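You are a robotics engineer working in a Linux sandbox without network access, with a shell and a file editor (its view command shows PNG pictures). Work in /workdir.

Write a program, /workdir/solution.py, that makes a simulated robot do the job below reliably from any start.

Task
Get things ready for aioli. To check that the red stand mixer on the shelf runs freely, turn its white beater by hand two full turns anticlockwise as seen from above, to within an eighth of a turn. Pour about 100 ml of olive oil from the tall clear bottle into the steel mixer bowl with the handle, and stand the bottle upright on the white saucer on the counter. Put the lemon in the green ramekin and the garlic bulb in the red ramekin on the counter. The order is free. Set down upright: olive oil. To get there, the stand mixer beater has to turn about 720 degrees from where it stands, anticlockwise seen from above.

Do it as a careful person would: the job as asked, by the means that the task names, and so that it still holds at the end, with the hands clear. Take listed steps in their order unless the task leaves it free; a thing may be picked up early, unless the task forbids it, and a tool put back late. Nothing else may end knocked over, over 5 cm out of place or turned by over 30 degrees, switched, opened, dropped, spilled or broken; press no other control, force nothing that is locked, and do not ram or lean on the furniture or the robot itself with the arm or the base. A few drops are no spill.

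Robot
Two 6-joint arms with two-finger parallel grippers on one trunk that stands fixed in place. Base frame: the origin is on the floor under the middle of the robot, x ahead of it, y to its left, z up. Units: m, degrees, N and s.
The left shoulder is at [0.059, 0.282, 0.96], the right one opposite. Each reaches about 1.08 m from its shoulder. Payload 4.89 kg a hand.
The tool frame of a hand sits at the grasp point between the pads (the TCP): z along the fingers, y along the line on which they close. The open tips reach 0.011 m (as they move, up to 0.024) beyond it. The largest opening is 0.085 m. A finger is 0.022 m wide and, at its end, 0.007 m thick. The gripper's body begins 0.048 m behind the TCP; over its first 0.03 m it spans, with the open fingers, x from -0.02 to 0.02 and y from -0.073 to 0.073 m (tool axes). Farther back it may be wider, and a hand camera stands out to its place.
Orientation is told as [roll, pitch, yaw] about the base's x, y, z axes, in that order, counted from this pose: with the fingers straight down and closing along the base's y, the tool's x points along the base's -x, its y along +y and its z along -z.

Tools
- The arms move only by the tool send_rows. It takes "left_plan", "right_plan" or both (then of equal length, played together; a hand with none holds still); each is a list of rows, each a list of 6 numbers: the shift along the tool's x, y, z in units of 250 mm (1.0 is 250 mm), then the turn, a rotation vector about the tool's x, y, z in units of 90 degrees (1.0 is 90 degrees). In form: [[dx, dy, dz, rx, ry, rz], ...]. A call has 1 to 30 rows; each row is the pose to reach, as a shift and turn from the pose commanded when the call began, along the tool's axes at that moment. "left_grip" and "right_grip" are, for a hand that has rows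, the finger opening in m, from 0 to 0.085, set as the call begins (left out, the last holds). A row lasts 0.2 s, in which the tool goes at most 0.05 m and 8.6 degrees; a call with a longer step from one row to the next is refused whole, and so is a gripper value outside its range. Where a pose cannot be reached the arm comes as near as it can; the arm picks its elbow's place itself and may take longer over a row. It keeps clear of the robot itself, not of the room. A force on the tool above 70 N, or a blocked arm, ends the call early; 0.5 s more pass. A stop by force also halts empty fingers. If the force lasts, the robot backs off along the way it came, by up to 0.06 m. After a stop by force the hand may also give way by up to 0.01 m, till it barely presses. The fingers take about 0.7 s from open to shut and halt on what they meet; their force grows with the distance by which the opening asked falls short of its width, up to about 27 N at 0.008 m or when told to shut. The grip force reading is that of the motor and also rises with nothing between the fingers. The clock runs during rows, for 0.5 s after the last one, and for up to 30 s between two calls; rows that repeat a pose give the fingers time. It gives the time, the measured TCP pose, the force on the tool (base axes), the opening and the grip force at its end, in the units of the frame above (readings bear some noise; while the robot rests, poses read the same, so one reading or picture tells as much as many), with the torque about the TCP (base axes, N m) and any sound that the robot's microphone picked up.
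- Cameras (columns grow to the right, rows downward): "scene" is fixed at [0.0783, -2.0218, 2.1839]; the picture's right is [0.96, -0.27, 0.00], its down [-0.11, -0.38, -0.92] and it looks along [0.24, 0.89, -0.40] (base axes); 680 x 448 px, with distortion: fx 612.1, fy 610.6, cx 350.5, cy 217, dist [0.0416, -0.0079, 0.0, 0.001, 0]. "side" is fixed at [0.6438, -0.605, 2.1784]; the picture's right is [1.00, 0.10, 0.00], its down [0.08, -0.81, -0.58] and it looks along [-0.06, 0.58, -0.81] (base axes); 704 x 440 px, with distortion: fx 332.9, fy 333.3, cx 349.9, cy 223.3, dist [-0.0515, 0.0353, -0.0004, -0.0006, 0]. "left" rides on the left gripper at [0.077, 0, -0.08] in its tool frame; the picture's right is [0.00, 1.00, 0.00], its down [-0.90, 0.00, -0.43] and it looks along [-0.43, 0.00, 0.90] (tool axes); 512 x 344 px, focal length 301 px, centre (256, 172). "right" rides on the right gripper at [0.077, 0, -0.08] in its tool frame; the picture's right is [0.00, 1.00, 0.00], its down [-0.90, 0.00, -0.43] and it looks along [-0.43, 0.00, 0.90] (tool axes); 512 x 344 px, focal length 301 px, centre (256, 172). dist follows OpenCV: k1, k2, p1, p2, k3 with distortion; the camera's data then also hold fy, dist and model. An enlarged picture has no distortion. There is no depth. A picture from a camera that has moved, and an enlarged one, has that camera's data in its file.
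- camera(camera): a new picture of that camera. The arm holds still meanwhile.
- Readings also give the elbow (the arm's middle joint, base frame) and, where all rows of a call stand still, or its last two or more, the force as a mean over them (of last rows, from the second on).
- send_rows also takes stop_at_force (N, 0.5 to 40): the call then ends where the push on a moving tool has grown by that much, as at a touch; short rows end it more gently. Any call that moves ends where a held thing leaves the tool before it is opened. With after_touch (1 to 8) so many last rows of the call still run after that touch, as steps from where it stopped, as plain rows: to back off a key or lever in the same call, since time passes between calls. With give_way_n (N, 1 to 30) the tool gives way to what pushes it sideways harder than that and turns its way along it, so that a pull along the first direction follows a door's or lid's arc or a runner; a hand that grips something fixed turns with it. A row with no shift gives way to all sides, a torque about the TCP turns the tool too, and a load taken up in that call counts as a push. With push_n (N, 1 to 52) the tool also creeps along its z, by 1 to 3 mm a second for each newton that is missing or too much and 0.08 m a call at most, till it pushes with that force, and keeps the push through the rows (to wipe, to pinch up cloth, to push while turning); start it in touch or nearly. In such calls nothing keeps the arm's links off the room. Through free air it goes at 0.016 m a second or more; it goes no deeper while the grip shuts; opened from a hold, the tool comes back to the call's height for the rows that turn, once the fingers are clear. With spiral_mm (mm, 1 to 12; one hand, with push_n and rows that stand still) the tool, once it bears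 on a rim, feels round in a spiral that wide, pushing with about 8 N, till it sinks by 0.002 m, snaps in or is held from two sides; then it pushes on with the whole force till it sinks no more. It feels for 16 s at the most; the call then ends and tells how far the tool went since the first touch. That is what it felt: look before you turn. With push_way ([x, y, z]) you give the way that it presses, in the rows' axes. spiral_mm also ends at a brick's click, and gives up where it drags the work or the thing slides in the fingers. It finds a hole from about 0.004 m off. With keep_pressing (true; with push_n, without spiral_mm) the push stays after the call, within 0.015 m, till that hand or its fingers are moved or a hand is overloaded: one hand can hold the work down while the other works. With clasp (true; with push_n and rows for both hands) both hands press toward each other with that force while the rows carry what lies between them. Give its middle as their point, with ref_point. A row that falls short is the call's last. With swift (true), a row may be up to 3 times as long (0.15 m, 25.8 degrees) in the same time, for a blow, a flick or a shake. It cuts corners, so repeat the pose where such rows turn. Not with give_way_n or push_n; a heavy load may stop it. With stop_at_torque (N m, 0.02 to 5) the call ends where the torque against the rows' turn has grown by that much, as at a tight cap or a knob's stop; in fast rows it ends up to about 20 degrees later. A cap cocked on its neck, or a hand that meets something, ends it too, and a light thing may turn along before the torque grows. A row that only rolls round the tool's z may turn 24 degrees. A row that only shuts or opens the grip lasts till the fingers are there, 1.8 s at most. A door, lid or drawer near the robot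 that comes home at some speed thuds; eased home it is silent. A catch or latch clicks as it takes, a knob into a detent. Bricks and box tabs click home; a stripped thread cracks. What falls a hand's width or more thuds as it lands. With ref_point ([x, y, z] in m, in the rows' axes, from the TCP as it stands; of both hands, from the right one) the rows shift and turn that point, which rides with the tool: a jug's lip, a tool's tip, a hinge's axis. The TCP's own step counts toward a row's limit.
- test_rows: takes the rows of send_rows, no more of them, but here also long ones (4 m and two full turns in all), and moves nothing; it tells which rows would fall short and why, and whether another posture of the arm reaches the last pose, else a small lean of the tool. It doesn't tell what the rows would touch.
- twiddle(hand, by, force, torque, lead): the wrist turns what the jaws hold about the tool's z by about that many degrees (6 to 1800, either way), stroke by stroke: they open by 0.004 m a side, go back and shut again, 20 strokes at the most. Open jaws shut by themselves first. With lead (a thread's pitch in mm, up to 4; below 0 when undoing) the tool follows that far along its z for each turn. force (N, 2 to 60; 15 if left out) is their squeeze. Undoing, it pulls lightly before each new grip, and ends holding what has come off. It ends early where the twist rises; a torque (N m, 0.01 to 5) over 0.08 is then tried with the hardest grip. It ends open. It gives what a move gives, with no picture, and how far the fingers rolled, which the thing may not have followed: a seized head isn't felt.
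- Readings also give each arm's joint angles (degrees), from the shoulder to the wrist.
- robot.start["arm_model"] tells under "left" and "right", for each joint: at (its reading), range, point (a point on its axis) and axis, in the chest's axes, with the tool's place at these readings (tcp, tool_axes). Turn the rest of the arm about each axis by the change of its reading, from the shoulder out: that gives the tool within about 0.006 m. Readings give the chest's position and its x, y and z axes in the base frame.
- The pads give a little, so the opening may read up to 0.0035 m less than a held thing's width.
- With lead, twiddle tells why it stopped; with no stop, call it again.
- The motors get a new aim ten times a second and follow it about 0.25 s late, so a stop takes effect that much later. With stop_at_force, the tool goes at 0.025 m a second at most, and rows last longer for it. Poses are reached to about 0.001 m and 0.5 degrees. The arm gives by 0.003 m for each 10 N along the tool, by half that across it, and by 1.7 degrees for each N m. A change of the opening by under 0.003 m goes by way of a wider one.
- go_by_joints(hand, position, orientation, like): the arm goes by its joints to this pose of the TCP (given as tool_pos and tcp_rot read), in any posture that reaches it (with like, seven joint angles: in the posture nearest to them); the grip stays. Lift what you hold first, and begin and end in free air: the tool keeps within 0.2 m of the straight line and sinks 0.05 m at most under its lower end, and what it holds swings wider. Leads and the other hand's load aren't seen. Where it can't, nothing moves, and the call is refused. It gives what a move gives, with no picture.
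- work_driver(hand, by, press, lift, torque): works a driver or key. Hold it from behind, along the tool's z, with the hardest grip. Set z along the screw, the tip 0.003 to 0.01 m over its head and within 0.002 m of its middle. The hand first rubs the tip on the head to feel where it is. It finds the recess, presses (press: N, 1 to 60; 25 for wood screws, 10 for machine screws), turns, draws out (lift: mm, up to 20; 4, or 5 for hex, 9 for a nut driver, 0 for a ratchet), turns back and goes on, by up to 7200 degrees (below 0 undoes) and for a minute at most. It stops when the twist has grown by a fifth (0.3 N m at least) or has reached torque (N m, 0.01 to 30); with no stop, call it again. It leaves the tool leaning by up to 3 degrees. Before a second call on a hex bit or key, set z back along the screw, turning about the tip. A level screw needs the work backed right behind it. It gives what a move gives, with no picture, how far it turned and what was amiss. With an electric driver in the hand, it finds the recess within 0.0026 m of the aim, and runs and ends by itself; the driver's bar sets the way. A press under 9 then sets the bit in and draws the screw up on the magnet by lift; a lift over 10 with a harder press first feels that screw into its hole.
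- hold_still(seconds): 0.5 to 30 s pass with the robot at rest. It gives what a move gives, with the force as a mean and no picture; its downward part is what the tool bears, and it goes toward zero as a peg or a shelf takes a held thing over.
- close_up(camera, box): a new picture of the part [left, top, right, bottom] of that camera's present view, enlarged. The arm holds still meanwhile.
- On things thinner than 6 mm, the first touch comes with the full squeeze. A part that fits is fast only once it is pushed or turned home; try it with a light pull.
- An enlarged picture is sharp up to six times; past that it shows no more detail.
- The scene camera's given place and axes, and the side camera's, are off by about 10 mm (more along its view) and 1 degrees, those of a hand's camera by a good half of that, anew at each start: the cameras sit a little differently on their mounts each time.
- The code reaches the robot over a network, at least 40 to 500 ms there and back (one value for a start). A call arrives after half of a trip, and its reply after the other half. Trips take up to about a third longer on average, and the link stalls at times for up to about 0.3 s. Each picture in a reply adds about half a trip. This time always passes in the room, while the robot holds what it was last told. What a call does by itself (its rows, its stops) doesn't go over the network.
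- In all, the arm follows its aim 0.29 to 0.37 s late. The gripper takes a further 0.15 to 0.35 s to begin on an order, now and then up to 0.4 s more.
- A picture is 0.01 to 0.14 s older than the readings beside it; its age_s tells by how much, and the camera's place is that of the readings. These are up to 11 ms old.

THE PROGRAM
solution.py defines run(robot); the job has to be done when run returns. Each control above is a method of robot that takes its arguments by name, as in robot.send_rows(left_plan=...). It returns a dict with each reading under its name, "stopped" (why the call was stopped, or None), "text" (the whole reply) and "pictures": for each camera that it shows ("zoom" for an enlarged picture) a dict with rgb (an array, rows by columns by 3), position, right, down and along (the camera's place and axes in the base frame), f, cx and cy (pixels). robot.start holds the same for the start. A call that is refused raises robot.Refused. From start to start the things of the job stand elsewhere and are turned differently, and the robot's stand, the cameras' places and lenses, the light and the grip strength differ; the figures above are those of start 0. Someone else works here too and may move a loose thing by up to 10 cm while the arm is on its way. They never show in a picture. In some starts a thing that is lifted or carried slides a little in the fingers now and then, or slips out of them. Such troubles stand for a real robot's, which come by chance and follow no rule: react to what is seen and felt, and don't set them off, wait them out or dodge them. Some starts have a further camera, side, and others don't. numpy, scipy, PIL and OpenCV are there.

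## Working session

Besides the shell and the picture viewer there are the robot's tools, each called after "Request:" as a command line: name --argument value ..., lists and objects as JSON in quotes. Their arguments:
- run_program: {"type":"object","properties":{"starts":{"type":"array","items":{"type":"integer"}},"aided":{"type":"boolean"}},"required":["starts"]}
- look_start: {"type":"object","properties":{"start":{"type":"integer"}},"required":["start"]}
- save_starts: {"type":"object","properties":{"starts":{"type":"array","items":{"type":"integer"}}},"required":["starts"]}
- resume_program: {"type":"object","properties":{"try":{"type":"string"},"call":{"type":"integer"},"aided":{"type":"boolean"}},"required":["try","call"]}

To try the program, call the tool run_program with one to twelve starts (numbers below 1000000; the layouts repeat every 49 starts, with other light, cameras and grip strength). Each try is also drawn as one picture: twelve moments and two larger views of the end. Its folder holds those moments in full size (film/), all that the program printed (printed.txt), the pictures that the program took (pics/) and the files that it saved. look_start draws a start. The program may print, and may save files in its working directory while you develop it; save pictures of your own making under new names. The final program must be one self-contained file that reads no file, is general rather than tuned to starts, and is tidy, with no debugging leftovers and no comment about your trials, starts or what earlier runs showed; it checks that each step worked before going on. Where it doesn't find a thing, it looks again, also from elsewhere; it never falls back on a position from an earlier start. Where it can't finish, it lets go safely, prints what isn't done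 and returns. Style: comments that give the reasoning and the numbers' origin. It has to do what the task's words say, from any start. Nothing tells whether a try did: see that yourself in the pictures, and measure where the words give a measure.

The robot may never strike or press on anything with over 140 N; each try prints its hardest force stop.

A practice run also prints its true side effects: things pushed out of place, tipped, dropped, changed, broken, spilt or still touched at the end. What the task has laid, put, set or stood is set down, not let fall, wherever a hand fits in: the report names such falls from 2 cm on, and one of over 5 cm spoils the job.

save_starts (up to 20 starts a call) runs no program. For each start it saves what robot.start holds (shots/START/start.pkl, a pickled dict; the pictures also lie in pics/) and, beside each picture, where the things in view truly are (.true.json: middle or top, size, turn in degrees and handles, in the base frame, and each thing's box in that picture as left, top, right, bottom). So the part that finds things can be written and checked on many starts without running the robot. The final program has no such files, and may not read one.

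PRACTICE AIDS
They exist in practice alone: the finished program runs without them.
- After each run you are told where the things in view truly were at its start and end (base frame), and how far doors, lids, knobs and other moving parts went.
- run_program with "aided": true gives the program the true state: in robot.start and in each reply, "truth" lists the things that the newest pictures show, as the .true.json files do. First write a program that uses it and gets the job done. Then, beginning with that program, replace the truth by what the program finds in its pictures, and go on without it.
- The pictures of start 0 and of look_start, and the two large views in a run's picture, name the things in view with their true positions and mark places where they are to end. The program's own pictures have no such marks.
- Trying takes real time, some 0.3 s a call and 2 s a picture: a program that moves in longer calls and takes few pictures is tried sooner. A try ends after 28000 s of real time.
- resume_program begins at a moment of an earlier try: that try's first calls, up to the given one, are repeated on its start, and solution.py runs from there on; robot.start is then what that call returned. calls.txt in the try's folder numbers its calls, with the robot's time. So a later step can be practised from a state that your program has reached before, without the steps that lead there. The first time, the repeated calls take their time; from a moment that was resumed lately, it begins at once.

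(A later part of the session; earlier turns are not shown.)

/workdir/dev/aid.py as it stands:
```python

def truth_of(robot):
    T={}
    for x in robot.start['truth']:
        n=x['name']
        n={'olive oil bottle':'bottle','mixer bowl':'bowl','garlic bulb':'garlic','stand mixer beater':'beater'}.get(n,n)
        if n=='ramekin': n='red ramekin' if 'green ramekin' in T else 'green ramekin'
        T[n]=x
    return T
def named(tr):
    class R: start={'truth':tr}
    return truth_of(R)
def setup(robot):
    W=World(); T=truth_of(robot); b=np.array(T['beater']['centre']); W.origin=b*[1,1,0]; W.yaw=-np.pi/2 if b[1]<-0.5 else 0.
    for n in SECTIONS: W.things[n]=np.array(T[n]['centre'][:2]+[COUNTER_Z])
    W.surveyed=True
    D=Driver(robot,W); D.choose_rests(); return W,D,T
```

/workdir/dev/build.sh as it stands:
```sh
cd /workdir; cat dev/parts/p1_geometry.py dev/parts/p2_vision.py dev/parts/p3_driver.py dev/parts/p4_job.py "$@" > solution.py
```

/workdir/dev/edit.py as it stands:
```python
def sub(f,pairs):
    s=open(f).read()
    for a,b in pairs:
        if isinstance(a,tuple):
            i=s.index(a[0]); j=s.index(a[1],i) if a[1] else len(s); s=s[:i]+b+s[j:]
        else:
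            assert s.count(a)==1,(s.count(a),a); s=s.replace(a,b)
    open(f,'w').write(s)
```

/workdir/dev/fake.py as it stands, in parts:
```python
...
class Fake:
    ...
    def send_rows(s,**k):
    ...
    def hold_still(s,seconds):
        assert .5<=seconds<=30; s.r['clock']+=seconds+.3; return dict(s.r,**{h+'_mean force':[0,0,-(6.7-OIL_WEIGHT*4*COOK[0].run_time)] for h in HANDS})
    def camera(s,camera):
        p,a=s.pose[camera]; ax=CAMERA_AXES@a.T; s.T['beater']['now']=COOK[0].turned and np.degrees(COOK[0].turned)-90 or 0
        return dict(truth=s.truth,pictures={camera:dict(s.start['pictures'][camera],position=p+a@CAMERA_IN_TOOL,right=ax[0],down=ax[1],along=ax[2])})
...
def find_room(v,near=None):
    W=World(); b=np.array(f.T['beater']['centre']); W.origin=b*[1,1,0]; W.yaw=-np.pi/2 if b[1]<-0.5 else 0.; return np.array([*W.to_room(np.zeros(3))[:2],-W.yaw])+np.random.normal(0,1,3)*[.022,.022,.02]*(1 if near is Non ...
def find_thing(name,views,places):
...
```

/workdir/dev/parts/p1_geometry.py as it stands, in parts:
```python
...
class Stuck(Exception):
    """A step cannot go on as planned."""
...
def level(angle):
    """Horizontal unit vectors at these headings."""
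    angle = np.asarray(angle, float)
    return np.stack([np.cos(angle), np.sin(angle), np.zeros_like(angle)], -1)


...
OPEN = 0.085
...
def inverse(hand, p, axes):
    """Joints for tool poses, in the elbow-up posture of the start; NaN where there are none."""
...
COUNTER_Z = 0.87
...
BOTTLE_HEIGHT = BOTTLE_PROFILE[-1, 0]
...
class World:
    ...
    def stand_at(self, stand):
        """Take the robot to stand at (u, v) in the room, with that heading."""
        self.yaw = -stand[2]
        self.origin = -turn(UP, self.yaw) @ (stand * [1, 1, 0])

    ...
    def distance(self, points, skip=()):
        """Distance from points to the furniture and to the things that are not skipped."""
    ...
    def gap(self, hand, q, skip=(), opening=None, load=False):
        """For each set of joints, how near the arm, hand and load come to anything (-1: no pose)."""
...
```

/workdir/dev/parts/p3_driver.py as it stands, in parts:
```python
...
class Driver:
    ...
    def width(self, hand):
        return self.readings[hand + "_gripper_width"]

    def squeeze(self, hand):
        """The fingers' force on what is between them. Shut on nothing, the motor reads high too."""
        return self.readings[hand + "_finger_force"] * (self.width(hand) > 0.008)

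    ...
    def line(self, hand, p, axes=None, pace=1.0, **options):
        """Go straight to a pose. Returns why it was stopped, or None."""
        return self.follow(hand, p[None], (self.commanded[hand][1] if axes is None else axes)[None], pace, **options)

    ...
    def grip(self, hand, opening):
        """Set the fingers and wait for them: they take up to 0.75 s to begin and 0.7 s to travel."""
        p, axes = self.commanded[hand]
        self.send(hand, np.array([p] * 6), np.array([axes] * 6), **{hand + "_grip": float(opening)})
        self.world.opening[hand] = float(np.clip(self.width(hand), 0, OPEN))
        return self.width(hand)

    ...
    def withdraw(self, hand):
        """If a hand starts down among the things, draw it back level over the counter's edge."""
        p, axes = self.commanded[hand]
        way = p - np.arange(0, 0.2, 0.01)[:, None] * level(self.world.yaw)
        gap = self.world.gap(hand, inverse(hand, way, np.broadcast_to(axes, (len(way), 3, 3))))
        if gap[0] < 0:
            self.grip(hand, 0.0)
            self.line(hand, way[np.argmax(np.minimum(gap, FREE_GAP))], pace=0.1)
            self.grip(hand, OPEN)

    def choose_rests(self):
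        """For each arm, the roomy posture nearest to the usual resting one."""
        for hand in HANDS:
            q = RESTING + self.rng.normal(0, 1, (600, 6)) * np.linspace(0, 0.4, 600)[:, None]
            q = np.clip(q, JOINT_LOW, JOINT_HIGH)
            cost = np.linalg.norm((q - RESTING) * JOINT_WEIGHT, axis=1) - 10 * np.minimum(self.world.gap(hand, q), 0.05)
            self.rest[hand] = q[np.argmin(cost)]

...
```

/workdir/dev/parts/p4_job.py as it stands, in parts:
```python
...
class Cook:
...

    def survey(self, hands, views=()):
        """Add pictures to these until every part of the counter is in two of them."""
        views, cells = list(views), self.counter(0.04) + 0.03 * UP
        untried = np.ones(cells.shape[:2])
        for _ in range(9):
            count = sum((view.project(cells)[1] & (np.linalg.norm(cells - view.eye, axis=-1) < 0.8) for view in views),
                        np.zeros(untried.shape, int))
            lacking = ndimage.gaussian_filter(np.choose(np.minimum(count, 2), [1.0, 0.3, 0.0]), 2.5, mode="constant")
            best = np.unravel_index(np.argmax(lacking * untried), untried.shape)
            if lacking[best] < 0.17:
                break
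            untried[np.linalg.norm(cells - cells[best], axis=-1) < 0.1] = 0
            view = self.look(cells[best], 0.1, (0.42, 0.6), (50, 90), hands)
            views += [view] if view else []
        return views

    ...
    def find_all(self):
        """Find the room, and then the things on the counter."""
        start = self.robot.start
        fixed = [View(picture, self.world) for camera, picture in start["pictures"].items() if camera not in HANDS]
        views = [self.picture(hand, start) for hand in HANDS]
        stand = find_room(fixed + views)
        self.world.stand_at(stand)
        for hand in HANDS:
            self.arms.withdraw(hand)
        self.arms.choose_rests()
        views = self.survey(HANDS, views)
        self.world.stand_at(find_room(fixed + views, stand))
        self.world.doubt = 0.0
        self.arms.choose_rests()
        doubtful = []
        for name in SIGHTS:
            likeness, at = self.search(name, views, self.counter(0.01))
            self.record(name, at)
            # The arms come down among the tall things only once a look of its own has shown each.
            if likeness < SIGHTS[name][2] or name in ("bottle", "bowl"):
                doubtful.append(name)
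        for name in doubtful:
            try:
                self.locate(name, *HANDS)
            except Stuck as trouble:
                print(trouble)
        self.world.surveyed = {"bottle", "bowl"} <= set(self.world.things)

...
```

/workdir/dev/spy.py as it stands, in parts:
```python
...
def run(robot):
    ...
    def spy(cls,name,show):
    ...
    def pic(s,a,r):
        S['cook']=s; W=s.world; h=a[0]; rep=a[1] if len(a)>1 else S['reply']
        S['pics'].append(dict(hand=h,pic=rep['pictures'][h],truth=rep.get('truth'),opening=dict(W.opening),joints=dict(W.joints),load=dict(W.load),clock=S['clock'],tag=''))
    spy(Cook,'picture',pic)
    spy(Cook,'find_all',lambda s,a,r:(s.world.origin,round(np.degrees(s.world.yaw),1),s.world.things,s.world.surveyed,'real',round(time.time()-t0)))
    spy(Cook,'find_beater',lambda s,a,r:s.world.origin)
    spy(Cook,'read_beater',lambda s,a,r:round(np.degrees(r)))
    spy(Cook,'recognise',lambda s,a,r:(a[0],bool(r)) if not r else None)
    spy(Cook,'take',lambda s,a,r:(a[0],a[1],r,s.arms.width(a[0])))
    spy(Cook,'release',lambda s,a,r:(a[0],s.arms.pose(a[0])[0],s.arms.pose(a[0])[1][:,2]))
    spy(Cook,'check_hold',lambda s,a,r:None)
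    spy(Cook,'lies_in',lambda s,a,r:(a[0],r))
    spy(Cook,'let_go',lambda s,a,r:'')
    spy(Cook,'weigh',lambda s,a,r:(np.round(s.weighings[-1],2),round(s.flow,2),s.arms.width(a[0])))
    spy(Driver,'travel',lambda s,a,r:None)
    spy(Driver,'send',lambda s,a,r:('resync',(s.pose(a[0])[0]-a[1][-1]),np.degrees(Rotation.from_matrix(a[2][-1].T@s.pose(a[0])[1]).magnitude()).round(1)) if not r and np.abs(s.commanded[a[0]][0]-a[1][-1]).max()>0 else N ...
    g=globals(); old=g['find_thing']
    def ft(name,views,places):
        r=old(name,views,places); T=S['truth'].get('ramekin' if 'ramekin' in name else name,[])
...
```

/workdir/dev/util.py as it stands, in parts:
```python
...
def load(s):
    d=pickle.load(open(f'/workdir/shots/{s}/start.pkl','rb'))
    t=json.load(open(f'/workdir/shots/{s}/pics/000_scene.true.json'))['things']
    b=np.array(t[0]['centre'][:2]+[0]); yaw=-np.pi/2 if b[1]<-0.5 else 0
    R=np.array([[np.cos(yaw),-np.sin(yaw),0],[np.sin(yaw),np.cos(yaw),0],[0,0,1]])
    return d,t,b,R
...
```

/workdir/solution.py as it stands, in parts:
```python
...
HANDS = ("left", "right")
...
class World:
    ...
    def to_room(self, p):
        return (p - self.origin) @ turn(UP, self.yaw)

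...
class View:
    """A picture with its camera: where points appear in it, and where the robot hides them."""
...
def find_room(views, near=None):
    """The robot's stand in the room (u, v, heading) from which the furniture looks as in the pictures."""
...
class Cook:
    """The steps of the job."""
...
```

```bash
cd /workdir/dev; export OMP_NUM_THREADS=1; cat > /tmp/d.py <<'EOF'
import sys,pickle,numpy as np,time,util
exec(open('/workdir/solution.py').read())
np.set_printoptions(precision=1,suppress=True,linewidth=200)
for n in sys.argv[1:]:
    D=pickle.load(open(f'/workdir/runs/012_start{n}/views.pkl','rb')); st=D['start']; _,t,b,Rm=util.load(int(n))
    class R: start=st
    c=Cook(R); W=c.world; W.origin=b; W.yaw=-np.pi/2 if b[1]<-0.5 else 0.; true=np.array([*W.to_room(np.zeros(3))[:2],-W.yaw])
    fixed=[View(p,W) for k,p in st['pictures'].items() if k not in HANDS]; V=[]
    for e in D['log'][:9]:
        W.opening,W.joints,W.load=e['opening'],e['joints'],e['load']; V.append(View(e['pic'],W,e['hand']))
    s0=find_room(fixed+V[:2]); R_=[v for v in V[2:] if v.hand=='right'][:3]
    f=lambda s:(s-true)*[1000,1000,57.3]
    print(n,len(fixed),f(s0),len(R_),f(find_room(fixed+V[:2]+R_[:2],s0)),f(find_room(fixed+V[:2]+R_,s0)),f(find_room(fixed+V,s0)),''.join(v.hand[0] for v in V),flush=True)
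EOF
(python3 - 4 10 12 13 15 < /tmp/d.py > /tmp/a.txt & python3 - 17 20 26 35 9 < /tmp/d.py > /tmp/b.txt; wait); cat /tmp/a.txt /tmp/b.txt
python3 - <<'EOF'
import cv2,json
a=[cv2.imread(f'/workdir/shots/23/pics/000_{c}.png') for c in ('scene','side','left','right')]
import numpy as np
o=np.zeros((448+344,1400,3),'u1'); 
o[:a[0].shape[0],:a[0].shape[1]]=a[0][:448]; o[:a[1].shape[0],690:690+a[1].shape[1]]=a[1][:448]; o[448:448+344,:512]=a[2]; o[448:448+344,690:690+512]=a[3]
cv2.imwrite('/tmp/a.png',o)
for t in json.load(open('/workdir/shots/23/pics/000_side.true.json'))['things']: print({k:v for k,v in t.items() if k!='box'})
EOF
```

```text
4 2 [ 1.3 -1.5 -0.3] 3 [ 1.9  0.5 -0.4] [-1.  -3.5 -0.1] [ 1.7  5.3 -0.4] lrrlrlrll
10 2 [ 7.3 25.7 -0.6] 3 [ 6.4  8.3 -0.6] [ 6.3  2.8 -0.4] [3.3 0.9 0. ] lrrlrllrl
12 2 [-6.2  9.2 -0.2] 3 [-5.8  1.9 -0.2] [-5.8  0.6 -0.2] [ 1.  11.2 -0. ] lrrrrlrll
13 2 [-0.9 16.7  0.1] 3 [-3.5  1.7  0.2] [-4.7 -6.2  0.4] [ 2.1  1.3 -0.1] lrrrrrrll
15 2 [ 1.2  7.9 -0.3] 2 [ 0.8  4.5 -0.2] [ 0.8  4.5 -0.2] [ 1.4 -0.1 -0.2] lrrlrllll
17 2 [-3.1 -4.9  0.3] 3 [-2.9  2.9  0.2] [-0.5 -2.3  0.1] [ 0.9  8.6 -0. ] lrrlrlrll
20 2 [-1.  14.3 -0.5] 3 [-0.7 10.3 -0.3] [ 1.2  6.9 -0.5] [ 1.4  9.1 -0. ] lrrlrrrlr
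26 2 [ 5.9  3.8 -0.1] 3 [ 5.3  3.3 -0.1] [ 5.1 -4.9 -0. ] [ 3.8 -5.7  0.1] lrrrlrrll
35 2 [-5.5 20.  -0.9] 3 [-1.4 -4.5 -0.4] [-3.  -4.3 -0.5] [-6.9 -7.4 -0.2] lrrrrrrrr
9 2 [  8.1 -15.5   0.6] 2 [ 2.5 -9.3 -0.1] [ 2.5 -9.3 -0.1] [-1.6 -3.3  0.1] lrlrlrlll
{'name': 'stand mixer beater', 'centre': [0.75, 0.27, 1.526], 'moves': 'turns', 'axis': [0.0, 0.0, 1.0], 'pivot': [0.75, 0.27, 1.583], 'now': 0.0, 'shut_open': [0.0, 180.0]}
{'name': 'olive oil bottle', 'centre': [0.369, 0.222, 1.022], 'size': [0.069, 0.069, 0.305], 'yaw': -84.0, 'tilt': 0, 'foot_top_z': [0.87, 1.175]}
{'name': 'mixer bowl', 'centre': [0.414, 0.405, 0.951], 'size': [0.237, 0.2, 0.15], 'yaw': 83.0, 'tilt': 4, 'foot_top_z': [0.867, 1.035], 'handles': [[0.428, 0.515, 0.982]]}
{'name': 'saucer', 'centre': [0.46, -0.08, 0.882], 'size': [0.176, 0.176, 0.025], 'yaw': -90.0, 'tilt': 0, 'foot_top_z': [0.87, 0.895]}
{'name': 'lemon', 'centre': [0.371, -0.359, 0.898], 'size': [0.084, 0.058, 0.057], 'yaw': 131.0, 'tilt': 0, 'foot_top_z': [0.87, 0.927]}
{'name': 'ramekin', 'centre': [0.769, -0.082, 0.896], 'size': [0.092, 0.092, 0.052], 'yaw': 169.0, 'tilt': 0, 'foot_top_z': [0.87, 0.922]}
{'name': 'garlic bulb', 'centre': [0.445, 0.067, 0.896], 'size': [0.056, 0.056, 0.051], 'yaw': -138.0, 'tilt': 0, 'foot_top_z': [0.87, 0.921]}
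{'name': 'ramekin', 'centre': [0.941, -0.107, 0.896], 'size': [0.092, 0.092, 0.052], 'yaw': 87.0, 'tilt': 0, 'foot_top_z': [0.87, 0.922]}
{'name': 'corner cupboard drawer', 'centre': [0.592, 0.271, 0.717], 'handles': [[0.343, 0.271, 0.742]], 'moves': 'slides', 'axis': [-1.0, 0.0, 0.0], 'now': 0.0, 'shut_open': [0.0, 0.47]}
{'name': 'drinking water tap spout', 'centre': [0.66, 0.135, 1.039], 'handles': [[0.605, 0.135, 1.012]], 'moves': 'turns', 'axis': [0.0, 0.0, 1.0], 'pivot': [0.704, 0.135, 0.96], 'now': 0.0, 'shut_open': [0.0, 60.0]}
{'name': 'drinking water tap lever', 'centre': [0.704, 0.075, 0.939], 'handles': [[0.704, 0.07, 1.005]], 'moves': 'turns', 'axis': [0.0, -1.0, 0.0], 'pivot': [0.704, 0.089, 0.92], 'now': 0.0, 'shut_open': [0.0, 40.0]}
```

View /tmp/a.png

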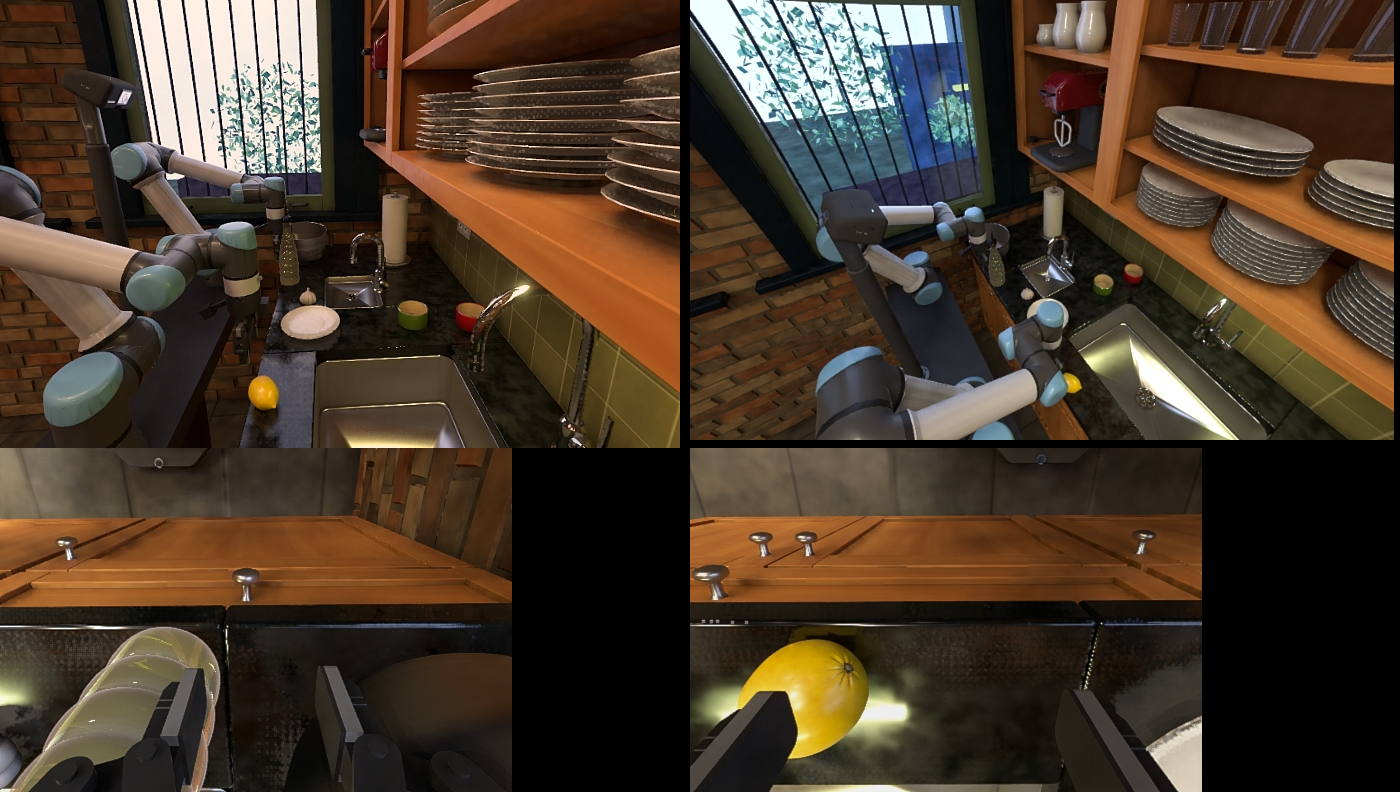

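```bash
cd /workdir; cat > solution.py <<'EOF'
import numpy as np
def run(robot):
    def show(t,r): print(t,r['left_tool_pos'],r['left_tcp_rot'],r['left_gripper_width'],r['left_finger_force'],r['left_wrist_force'],r['left_ft_torque'],r.get('stopped'),[(x['centre'],x['tilt']) for x in r.get('truth') or [] if x['name'] in('mixer bowl','olive oil bottle')])
    show('start',robot.start)
    show('still',robot.hold_still(seconds=1))
    robot.close_up(camera='side',box=[240,190,360,290])
    robot.close_up(camera='scene',box=[230,180,350,290])
    for i in range(5):
        r=robot.send_rows(left_plan=[[0,0,-0.012*(k+1),0,0,0] for k in range(4)])
        r=dict(r,truth=robot.camera(camera='side').get('truth')); show('up',r)
    robot.close_up(camera='side',box=[240,180,360,280])
EOF
```

```text
(no output)
```

Request:
run_program --starts '[23]' --aided true

```text
start 23: the program ran to its end; ended at 10 s after 14 calls; force stops 0; side effects: mixer bowl was pushed out of place; mixer bowl is still touched; picture: runs/015_start23/film.png
truly, at the start (base frame, m): stand mixer beater middle [0.75, 0.27, 1.526], turned to 0.0 degrees (shut 0.0, open 180.0); olive oil bottle middle [0.369, 0.222, 1.022], turned -84.0 degrees; mixer bowl middle [0.414, 0.405, 0.951], turned 83.0 degrees; saucer middle [0.46, -0.08, 0.882], turned -90.0 degrees; lemon middle [0.371, -0.359, 0.898], turned 131.0 degrees; ramekin middle [0.769, -0.082, 0.896], turned 169.0 degrees; garlic bulb middle [0.445, 0.067, 0.896], turned -138.0 degrees; ramekin middle [0.941, -0.107, 0.896], turned 87.0 degrees; corner cupboard drawer middle [0.592, 0.271, 0.717], slid to 0.0 (shut 0.0, open 0.47); drinking water tap spout middle [0.66, 0.135, 1.039], turned to 0.0 degrees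 (shut 0.0, open 60.0); drinking water tap lever middle [0.704, 0.075, 0.939], turned to 0.0 degrees (shut 0.0, open 40.0)
truly, at the end (base frame, m): stand mixer beater middle [0.75, 0.27, 1.526], turned to 0.0 degrees (shut 0.0, open 180.0); olive oil bottle middle [0.369, 0.222, 1.022], turned -84.0 degrees; mixer bowl middle [0.415, 0.408, 1.01], turned 82.0 degrees; saucer middle [0.46, -0.08, 0.882], turned -90.0 degrees; lemon middle [0.371, -0.359, 0.898], turned 131.0 degrees; ramekin middle [0.769, -0.082, 0.896], turned 169.0 degrees; garlic bulb middle [0.445, 0.067, 0.896], turned -138.0 degrees; ramekin middle [0.941, -0.107, 0.896], turned 87.0 degrees; drinking water tap spout middle [0.66, 0.135, 1.039], turned to 0.0 degrees (shut 0.0, open 60.0); corner cupboard drawer middle [0.592, 0.271, 0.717], slid to 0.0 (shut 0.0, open 0.47); drinking water tap lever middle [0.704, 0.075, 0.939], turned to 0.0 degrees (shut 0.0, open 40.0)
truly, parts that move: stand mixer beater turns from 0 (shut) to 180 (open) degrees: 0 at the start, 0 to 0 on the way, 0 at the end; corner cupboard drawer slides from 0 (shut) to 470 (open) mm: 0 at the start, 0 to 0 on the way, 0 at the end; drinking water tap spout turns from 0 (shut) to 60 (open) degrees: 0 at the start, 0 to 0 on the way, 0 at the end; drinking water tap lever turns from 0 (shut) to 40 (open) degrees: 0 at the start, 0 to 0 on the way, 0 at the end
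start [0.3275, 0.2856, 0.9644] [-0.1, 0.0, 0.0] 0.0466 0.0 [0.2, 0.4, -6.7] [-0.63, 0.52, 0.0] None [([0.369, 0.222, 1.022], 0), ([0.414, 0.405, 0.951], 4)]
still [0.327, 0.2851, 0.9626] [-0.8, 0.3, -0.2] 0.0477 0.1 [0.2, -0.5, -5.4] [-0.6, 0.42, -0.01] None [([0.369, 0.222, 1.022], 0), ([0.414, 0.405, 0.948], 3)]
up [0.3272, 0.2847, 0.9739] [-1.0, 0.6, -0.2] 0.049 0.1 [-0.3, 0.1, -5.8] [-0.62, 0.51, 0.0] None [([0.369, 0.222, 1.022], 0), ([0.414, 0.406, 0.96], 4)]
up [0.3272, 0.2852, 0.9855] [-1.2, 0.8, -0.1] 0.0504 0.0 [0.3, -0.1, -7.0] [-0.69, 0.55, 0.02] None [([0.369, 0.222, 1.022], 0), ([0.415, 0.407, 0.972], 4)]
up [0.3268, 0.285, 0.9984] [-1.0, 0.7, -0.1] 0.0515 0.0 [-0.4, 0.0, -5.5] [-0.66, 0.5, -0.03] None [([0.369, 0.222, 1.022], 0), ([0.414, 0.407, 0.985], 4)]
up [0.3262, 0.285, 1.0103] [-1.1, 0.8, -0.1] 0.0524 0.1 [0.4, 0.8, -5.6] [-0.65, 0.49, 0.03] None [([0.369, 0.222, 1.022], 0), ([0.414, 0.408, 0.998], 4)]
up [0.327, 0.285, 1.0225] [-1.1, 0.8, -0.1] 0.0533 0.1 [0.6, -0.5, -6.2] [-0.61, 0.53, 0.01] None [([0.369, 0.222, 1.022], 0), ([0.415, 0.408, 1.01], 4)]
```

```bash
cd /workdir; ls runs/015_start23/pics | head -40; python3 - <<'EOF'
import cv2,glob,numpy as np
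f=sorted(glob.glob('/workdir/runs/015_start23/pics/*zoom*.png')); a=[cv2.resize(cv2.imread(x),None,fx=1,fy=1) for x in f]; print([x.shape for x in a])
a=[cv2.resize(x,(int(x.shape[1]*440/x.shape[0]),440)) for x in a]
cv2.imwrite('/tmp/a.png',(255*(np.hstack(a)/255)**0.6).astype('u1'))
EOF
```

```text
000_left.json
000_left.png
000_right.json
000_right.png
000_scene.json
000_scene.png
000_side.json
000_side.png
002_zoom.json
002_zoom.png
003_zoom.json
003_zoom.png
005_side.json
005_side.png
008_side.json
008_side.png
010_side.json
010_side.png
012_side.json
012_side.png
014_side.json
014_side.png
016_zoom.json
016_zoom.png
[(442, 704, 3), (449, 680, 3), (442, 704, 3)]
```

View /tmp/a.png

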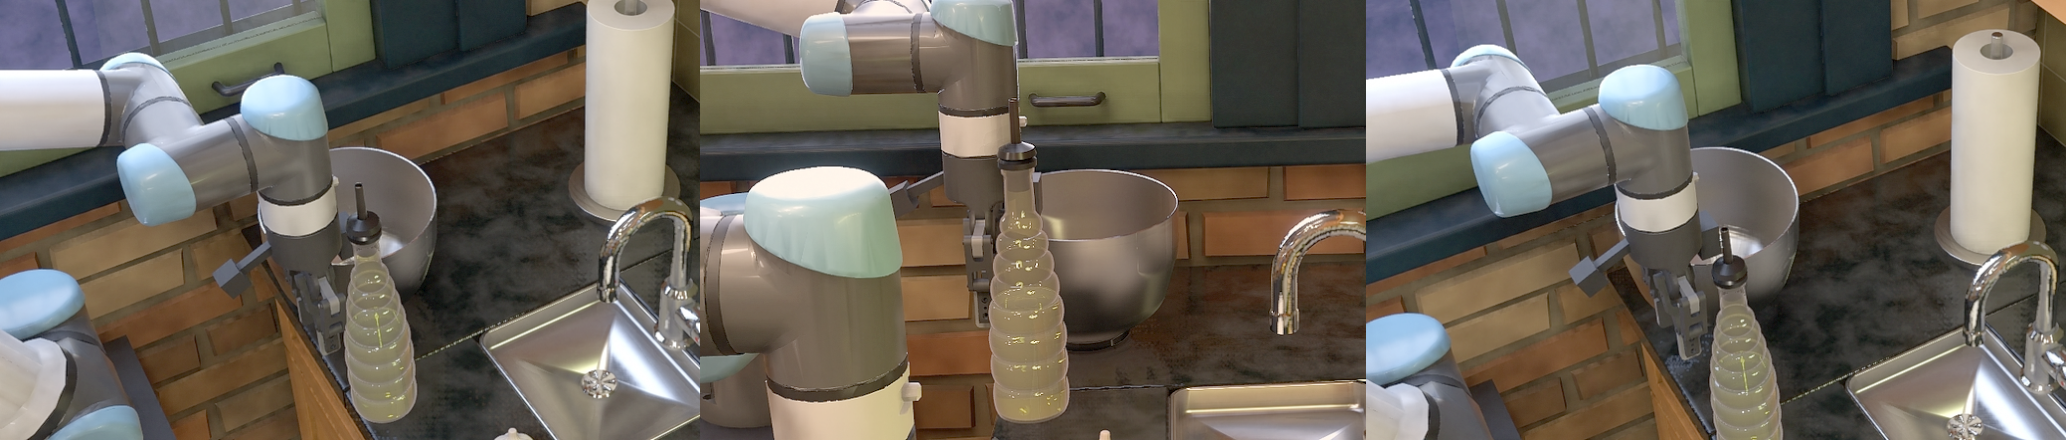

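```bash
cd /workdir; cat > solution.py <<'EOF'
import numpy as np
def run(robot):
    def show(t,r):
        tr=robot.camera(camera='side').get('truth')
        print(t,r['left_tool_pos'],r['left_gripper_width'],r['left_finger_force'],r['left_wrist_force'],r['left_ft_torque'],r.get('stopped'),[(x['centre'],x['tilt']) for x in tr or [] if x['name'] in('mixer bowl',)])
    still=[[0]*6]*7
    show('shut',robot.send_rows(left_plan=still,left_grip=0.0))
    show('wait',robot.hold_still(seconds=5))
    show('up',robot.send_rows(left_plan=[[0,0,-0.01*(k+1),0,0,0] for k in range(5)]))
    show('wait',robot.hold_still(seconds=20))
    show('open',robot.send_rows(left_plan=still,left_grip=0.085))
    show('wait',robot.hold_still(seconds=20))
    for i in range(2):
        show('shut',robot.send_rows(left_plan=still,left_grip=0.0))
        show('open',robot.send_rows(left_plan=still,left_grip=0.085))
    show('up',robot.send_rows(left_plan=[[0,0,-0.01*(k+1),0,0,0] for k in range(5)]))
EOF
```

```text
(no output)
```

Request:
run_program --starts '[23]' --aided true

```text
start 23: the program ran to its end; ended at 94 s after 22 calls; force stops 0; side effects: mixer bowl was pushed out of place; mixer bowl is still touched; mixer bowl does not stay where it was left; picture: runs/016_start23/film.png
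truly, at the start (base frame, m): stand mixer beater middle [0.75, 0.27, 1.526], turned to 0.0 degrees (shut 0.0, open 180.0); olive oil bottle middle [0.369, 0.222, 1.022], turned -84.0 degrees; mixer bowl middle [0.414, 0.405, 0.951], turned 83.0 degrees; saucer middle [0.46, -0.08, 0.882], turned -90.0 degrees; lemon middle [0.371, -0.359, 0.898], turned 131.0 degrees; ramekin middle [0.769, -0.082, 0.896], turned 169.0 degrees; garlic bulb middle [0.445, 0.067, 0.896], turned -138.0 degrees; ramekin middle [0.941, -0.107, 0.896], turned 87.0 degrees; corner cupboard drawer middle [0.592, 0.271, 0.717], slid to 0.0 (shut 0.0, open 0.47); drinking water tap spout middle [0.66, 0.135, 1.039], turned to 0.0 degrees (shut 0.0, open 60.0); drinking water tap lever middle [0.704, 0.075, 0.939], turned to 0.0 degrees (shut 0.0, open 40.0)
truly, at the end (base frame, m): stand mixer beater middle [0.75, 0.27, 1.526], turned to 0.0 degrees (shut 0.0, open 180.0); olive oil bottle middle [0.369, 0.222, 1.022], turned -85.0 degrees; mixer bowl middle [0.421, 0.413, 0.983], turned 80.0 degrees; saucer middle [0.46, -0.08, 0.882], turned -90.0 degrees; lemon middle [0.371, -0.359, 0.898], turned 131.0 degrees; ramekin middle [0.769, -0.082, 0.896], turned 169.0 degrees; garlic bulb middle [0.445, 0.067, 0.896], turned -138.0 degrees; ramekin middle [0.941, -0.107, 0.896], turned 87.0 degrees; drinking water tap spout middle [0.66, 0.135, 1.039], turned to 0.0 degrees (shut 0.0, open 60.0); corner cupboard drawer middle [0.592, 0.271, 0.717], slid to 0.0 (shut 0.0, open 0.47); drinking water tap lever middle [0.704, 0.075, 0.939], turned to 0.0 degrees (shut 0.0, open 40.0)
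truly, parts that move: stand mixer beater turns from 0 (shut) to 180 (open) degrees: 0 at the start, 0 to 0 on the way, 0 at the end; corner cupboard drawer slides from 0 (shut) to 470 (open) mm: 0 at the start, 0 to 0 on the way, 0 at the end; drinking water tap spout turns from 0 (shut) to 60 (open) degrees: 0 at the start, 0 to 0 on the way, 0 at the end; drinking water tap lever turns from 0 (shut) to 40 (open) degrees: 0 at the start, 0 to 0 on the way, 0 at the end
shut [0.327, 0.2852, 0.9629] 0.0501 31.9 [0.3, -0.5, -6.2] [-0.63, 0.51, 0.0] None [([0.415, 0.407, 0.948], 4)]
wait [0.327, 0.2852, 0.9625] 0.0521 31.6 [-0.6, 0.4, -6.4] [-0.67, 0.5, -0.03] None [([0.415, 0.408, 0.949], 4)]
up [0.3271, 0.2851, 0.9747] 0.0527 31.7 [0.5, 0.7, -5.6] [-0.63, 0.48, -0.04] None [([0.415, 0.408, 0.962], 4)]
wait [0.327, 0.2851, 0.9746] 0.059 31.3 [-0.1, 0.3, -4.9] [-0.66, 0.51, 0.03] None [([0.417, 0.411, 0.967], 5)]
open [0.3269, 0.2844, 0.9728] 0.0624 0.1 [-0.4, -0.1, -5.9] [-0.68, 0.5, 0.03] None [([0.418, 0.412, 0.964], 5)]
wait [0.3272, 0.2849, 0.9732] 0.0685 0.1 [1.2, 0.6, -5.6] [-0.66, 0.52, -0.01] None [([0.419, 0.415, 0.968], 7)]
shut [0.3274, 0.2847, 0.9728] 0.0678 31.2 [-0.7, 0.6, -5.7] [-0.62, 0.47, -0.04] None [([0.42, 0.414, 0.966], 6)]
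open [0.3274, 0.2845, 0.9729] 0.0678 0.0 [-0.6, -0.9, -5.8] [-0.64, 0.47, 0.0] None [([0.42, 0.414, 0.966], 6)]
shut [0.3273, 0.2847, 0.9727] 0.066 30.9 [0.9, 0.8, -7.3] [-0.93, 0.8, 0.14] None [([0.42, 0.413, 0.964], 5)]
open [0.3272, 0.2848, 0.9728] 0.0665 0.0 [-0.3, 0.7, -6.0] [-0.69, 0.57, 0.0] None [([0.421, 0.412, 0.964], 5)]
up [0.3274, 0.2856, 0.9869] 0.0665 0.0 [-0.3, 0.2, -5.0] [-0.68, 0.58, 0.02] None [([0.421, 0.413, 0.982], 6)]
```

```bash
cd /workdir; cat > solution.py <<'EOF'
import numpy as np
def run(robot):
    def show(t,r):
        print(t,r['left_tool_pos'],r['left_gripper_width'],r['left_finger_force'],r['left_wrist_force'],r['left_ft_torque'],r.get('stopped'))
    still=[[0]*6]*7
    show('up',robot.send_rows(left_plan=[[0,0,-0.012*(k+1),0,0,0] for k in range(5)],left_grip=0.085))
    for i in range(10):
        r=robot.hold_still(seconds=30); show('wait',r)
        if r['left_mean force'][2]>-2: break
    robot.close_up(camera='scene',box=[240,190,350,280])
    show('back',robot.send_rows(left_plan=[[0.012*(k+1),0,0,0,0,0] for k in range(8)]))
EOF
```

```text
(no output)
```

Request:
run_program --starts '[23]'

```text
start 23: the program ran to its end; ended at 234 s after 12 calls; force stops 2, the hardest at 70 N; side effects: mixer bowl is still touched; picture: runs/017_start23/film.png
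truly, at the start (base frame, m): stand mixer beater middle [0.75, 0.27, 1.526], turned to 0.0 degrees (shut 0.0, open 180.0); olive oil bottle middle [0.369, 0.222, 1.022], turned -84.0 degrees; mixer bowl middle [0.414, 0.405, 0.951], turned 83.0 degrees; saucer middle [0.46, -0.08, 0.882], turned -90.0 degrees; lemon middle [0.371, -0.359, 0.898], turned 131.0 degrees; ramekin middle [0.769, -0.082, 0.896], turned 169.0 degrees; garlic bulb middle [0.445, 0.067, 0.896], turned -138.0 degrees; ramekin middle [0.941, -0.107, 0.896], turned 87.0 degrees; corner cupboard drawer middle [0.592, 0.271, 0.717], slid to 0.0 (shut 0.0, open 0.47); drinking water tap spout middle [0.66, 0.135, 1.039], turned to 0.0 degrees (shut 0.0, open 60.0); drinking water tap lever middle [0.704, 0.075, 0.939], turned to 0.0 degrees (shut 0.0, open 40.0)
truly, at the end (base frame, m): stand mixer beater middle [0.75, 0.27, 1.526], turned to 0.0 degrees (shut 0.0, open 180.0); olive oil bottle middle [0.369, 0.223, 1.022], turned -85.0 degrees; mixer bowl middle [0.387, 0.393, 0.947], turned 98.0 degrees; saucer middle [0.46, -0.08, 0.882], turned -90.0 degrees; lemon middle [0.371, -0.359, 0.898], turned 131.0 degrees; ramekin middle [0.769, -0.082, 0.896], turned 169.0 degrees; garlic bulb middle [0.445, 0.067, 0.896], turned -138.0 degrees; ramekin middle [0.941, -0.107, 0.896], turned 87.0 degrees; drinking water tap spout middle [0.66, 0.135, 1.039], turned to 0.0 degrees (shut 0.0, open 60.0); corner cupboard drawer middle [0.592, 0.271, 0.717], slid to 0.0 (shut 0.0, open 0.47)
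truly, parts that move: stand mixer beater turns from 0 (shut) to 180 (open) degrees: 0 at the start, 0 to 0 on the way, 0 at the end; corner cupboard drawer slides from 0 (shut) to 470 (open) mm: 0 at the start, 0 to 0 on the way, 0 at the end; drinking water tap spout turns from 0 (shut) to 60 (open) degrees: 0 at the start, 0 to 0 on the way, 0 at the end; drinking water tap lever turns from 0 (shut) to 40 (open) degrees: 0 at the start, 0 to 0 on the way, 0 at the end
up [0.3275, 0.2851, 0.9772] 0.048 0.0 [0.4, -0.4, -6.3] [-0.61, 0.53, 0.0] None
wait [0.3273, 0.2854, 0.9772] 0.0627 0.0 [-0.4, 0.9, -5.8] [-0.67, 0.51, -0.01] None
wait [0.3276, 0.2854, 0.9772] 0.0692 0.1 [0.0, -0.4, -6.2] [-0.64, 0.56, -0.01] None
wait [0.3274, 0.2854, 0.9772] 0.066 0.0 [1.9, 1.8, -8.4] [-1.69, 1.68, 0.59] None
wait [0.3273, 0.2854, 0.9773] 0.0639 0.0 [-0.3, 0.2, -5.0] [-0.7, 0.53, -0.02] None
wait [0.3273, 0.2854, 0.9772] 0.0606 0.1 [0.7, -0.1, -6.0] [-0.63, 0.56, -0.01] None
wait [0.3273, 0.2854, 0.9772] 0.0565 0.0 [-0.2, 0.2, -6.6] [-0.59, 0.56, 0.03] None
wait [0.3273, 0.2854, 0.9772] 0.0565 0.1 [-0.7, 0.0, -5.5] [-0.57, 0.62, 0.0] None
wait [0.329, 0.2845, 0.9879] 0.0377 0.1 [-1.2, -5.7, -4.2] [-0.06, 0.13, -0.21] stopped (left hand): the force on the tool passed its limit at 70 N (the readings are from after the stop); the commanded pose is now the measured one
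wait [0.3333, 0.2871, 0.9959] 0.036 0.1 [0.0, -0.7, -0.6] [-0.08, 0.13, -0.01] stopped (left hand): the force on the tool passed its limit at 70 N (the readings are from after the stop); the commanded pose is now the measured one
back [0.3089, 0.2875, 0.9967] 0.036 0.0 [-0.5, -2.2, 1.9] [-0.21, -0.16, -0.18] None
```

```bash
cd /workdir/dev; export OMP_NUM_THREADS=1; python3 - <<'EOF'
from edit import sub
sub('parts/p3_driver.py',[
('''        if gap[0] < 0:
            self.grip(hand, 0.0)
''','''        if self.width(hand) < OPEN - 0.005 and self.grip(hand, OPEN) < OPEN - 0.005:
            raise Stuck(f"the {hand} hand is caught in something, which any move would drag along")
        if gap[0] < -self.world.doubt - 0.05:
            self.grip(hand, 0.0)
'''),
])
sub('parts/p4_job.py',[
('''    def survey(self, hands, views=()):
        """Add pictures to these until every part of the counter is in two of them."""''','''    def survey(self, hands, views=(), most=9):
        """Add pictures to these until every part of the counter is in two of them."""'''),
('        for _ in range(9):\n','        for _ in range(most):\n'),
(('''        stand = find_room(fixed + views)
''','''        doubtful = []'''),'''        stand = find_room(fixed + views)
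        self.world.stand_at(stand)
        for hand in HANDS:
            self.arms.withdraw(hand)
        # So far the room may be 5 cm off. The arm that is farther from the furniture takes the next
        # pictures alone, which bring that down to 1 cm; the other stays where it is known to be free.
        self.arms.rest = dict(self.world.joints)
        roomy = max(HANDS, key=lambda hand: self.world.distance(np.array(start[hand + "_elbow"]), ("unknown",)))
        for hands, most, doubt in (((roomy,), 3, 0.01), (HANDS, 8, 0.0)):
            views = self.survey(hands, views, most)
            stand = find_room(fixed + views, stand)
            self.world.stand_at(stand)
            self.world.doubt = doubt
            self.arms.choose_rests()
'''),
])
sub('fake.py',[("*(1 if near is None else .2)","*(1.3 if near is None else .25)")])
EOF
grep -n "def withdraw" -A14 parts/p3_driver.py
```

```text
120:    def withdraw(self, hand):
121-        """If a hand starts down among the things, draw it back level over the counter's edge."""
122-        p, axes = self.commanded[hand]
123-        way = p - np.arange(0, 0.2, 0.01)[:, None] * level(self.world.yaw)
124-        gap = self.world.gap(hand, inverse(hand, way, np.broadcast_to(axes, (len(way), 3, 3))))
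125-        if self.width(hand) < OPEN - 0.005 and self.grip(hand, OPEN) < OPEN - 0.005:
126-            raise Stuck(f"the {hand} hand is caught in something, which any move would drag along")
127-        if gap[0] < -self.world.doubt - 0.05:
128-            self.grip(hand, 0.0)
129-            self.line(hand, way[np.argmax(np.minimum(gap, FREE_GAP))], pace=0.1)
130-            self.grip(hand, OPEN)
131-
132-    def choose_rests(self):
133-        """For each arm, the roomy posture nearest to the usual resting one."""
134-        for hand in HANDS:
```

```bash
cd /workdir/dev; export OMP_NUM_THREADS=1; python3 - <<'EOF'
from edit import sub
sub('parts/p3_driver.py',[
(('''        p, axes = self.commanded[hand]
        way = p - np.arange(0, 0.2''','''            self.line(hand, way[np.argmax'''),'''        if self.width(hand) < OPEN - 0.005 and self.grip(hand, OPEN) < OPEN - 0.005:
            raise Stuck(f"the {hand} hand is caught in something, which any move would drag along")
        p, axes = self.commanded[hand]
        if p[2] < COUNTER_Z + BOTTLE_HEIGHT:
            way = p - np.arange(0, 0.2, 0.01)[:, None] * level(self.world.yaw)
            gap = self.world.gap(hand, inverse(hand, way, np.broadcast_to(axes, (len(way), 3, 3))))
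            self.grip(hand, 0.0)
'''),
])
EOF
sh build.sh;  (FIRST=1 python3 - $(seq 0 2 48) 4 8 14 46 20 26 30 36 < fake.py > /tmp/f0.txt 2>&1 &  FIRST=1 python3 - $(seq 1 2 47) 9 9 35 35 35 27 5 13 < fake.py > /tmp/f1.txt 2>&1; wait); cat /tmp/f0.txt /tmp/f1.txt | sort -n | tr -d "'" | tr '\n' ';'
```

```text
0 True 0 4 [];1 True 0 4 [];2 True 0 4 [];3 True 0 3 [];4 True 0 3 [];4 True 0 4 [];5 True 0 4 [];5 True 0 4 [];6 True 0 4 [];7 True 0 4 [];8 True 0 4 [];8 True 0 5 [];9 True 0 10 [x, ok, x, ok];9 True 0 5 [];9 True 0 5 [];10 True 0 4 [];11 True 0 6 [];12 True 0 4 [];13 True 0 3 [];13 True 0 4 [];14 True 0 4 [];14 True 0 5 [];15 True 0 3 [];16 True 0 4 [];17 True 0 4 [];18 True 0 5 [];19 True 0 4 [];20 True 0 4 [];20 True 0 5 [];21 True 0 4 [];22 True 0 4 [];23 True 0 6 [];24 True 0 4 [];25 True 0 3 [];26 True 0 3 [];26 True 0 6 [];27 True 0 4 [];27 True 0 4 [];28 True 0 4 [];29 True 0 4 [];30 True 0 4 [];30 True 0 4 [];31 True 0 4 [];32 True 0 3 [];33 True 0 4 [];34 True 0 4 [];35 True 0 3 [];35 True 0 3 [];35 True 0 4 [];35 True 0 4 [];36 True 0 3 [];36 True 0 3 [];37 True 0 4 [];38 True 0 5 [];39 True 0 3 [];40 True 0 3 [];41 True 0 4 [];42 True 0 3 [];43 True 0 4 [];44 True 0 3 [];45 True 0 3 [];46 True 0 3 [];46 True 0 5 [];47 True 0 3 [];48 True 0 4 [];
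```

```bash
cd /workdir/dev; export OMP_NUM_THREADS=1; python3 - <<'EOF'
from edit import sub
sub('spy.py',[("(a[0],a[1],r,s.arms.width(a[0])))","(a[0],a[1],r,s.arms.width(a[0]),s.arms.squeeze(a[0])))"),
("spy(Cook,'check_hold',lambda s,a,r:None)","spy(Cook,'check_hold',lambda s,a,r:(s.arms.width(s.held[0]),s.arms.squeeze(s.held[0])) if s.held[1]!='bottle' else None)")])
EOF
sh build.sh; python3 - 6 < fake.py; sh build.sh dev/spy.py
```

```text
== start 6
Done: the beater has turned 720 degrees
Done: the lemon is in the green ramekin
Done: the garlic is in the red ramekin
Done: 102 ml of oil are in the bowl, and the bottle stands on the saucer
rows without a pose 0 30 []
<string>:774: UserWarning: Gimbal lock detected. Setting third angle to zero since it is not possible to uniquely determine all angles.
<string>:786: UserWarning: Gimbal lock detected. Setting third angle to zero since it is not possible to uniquely determine all angles.
```

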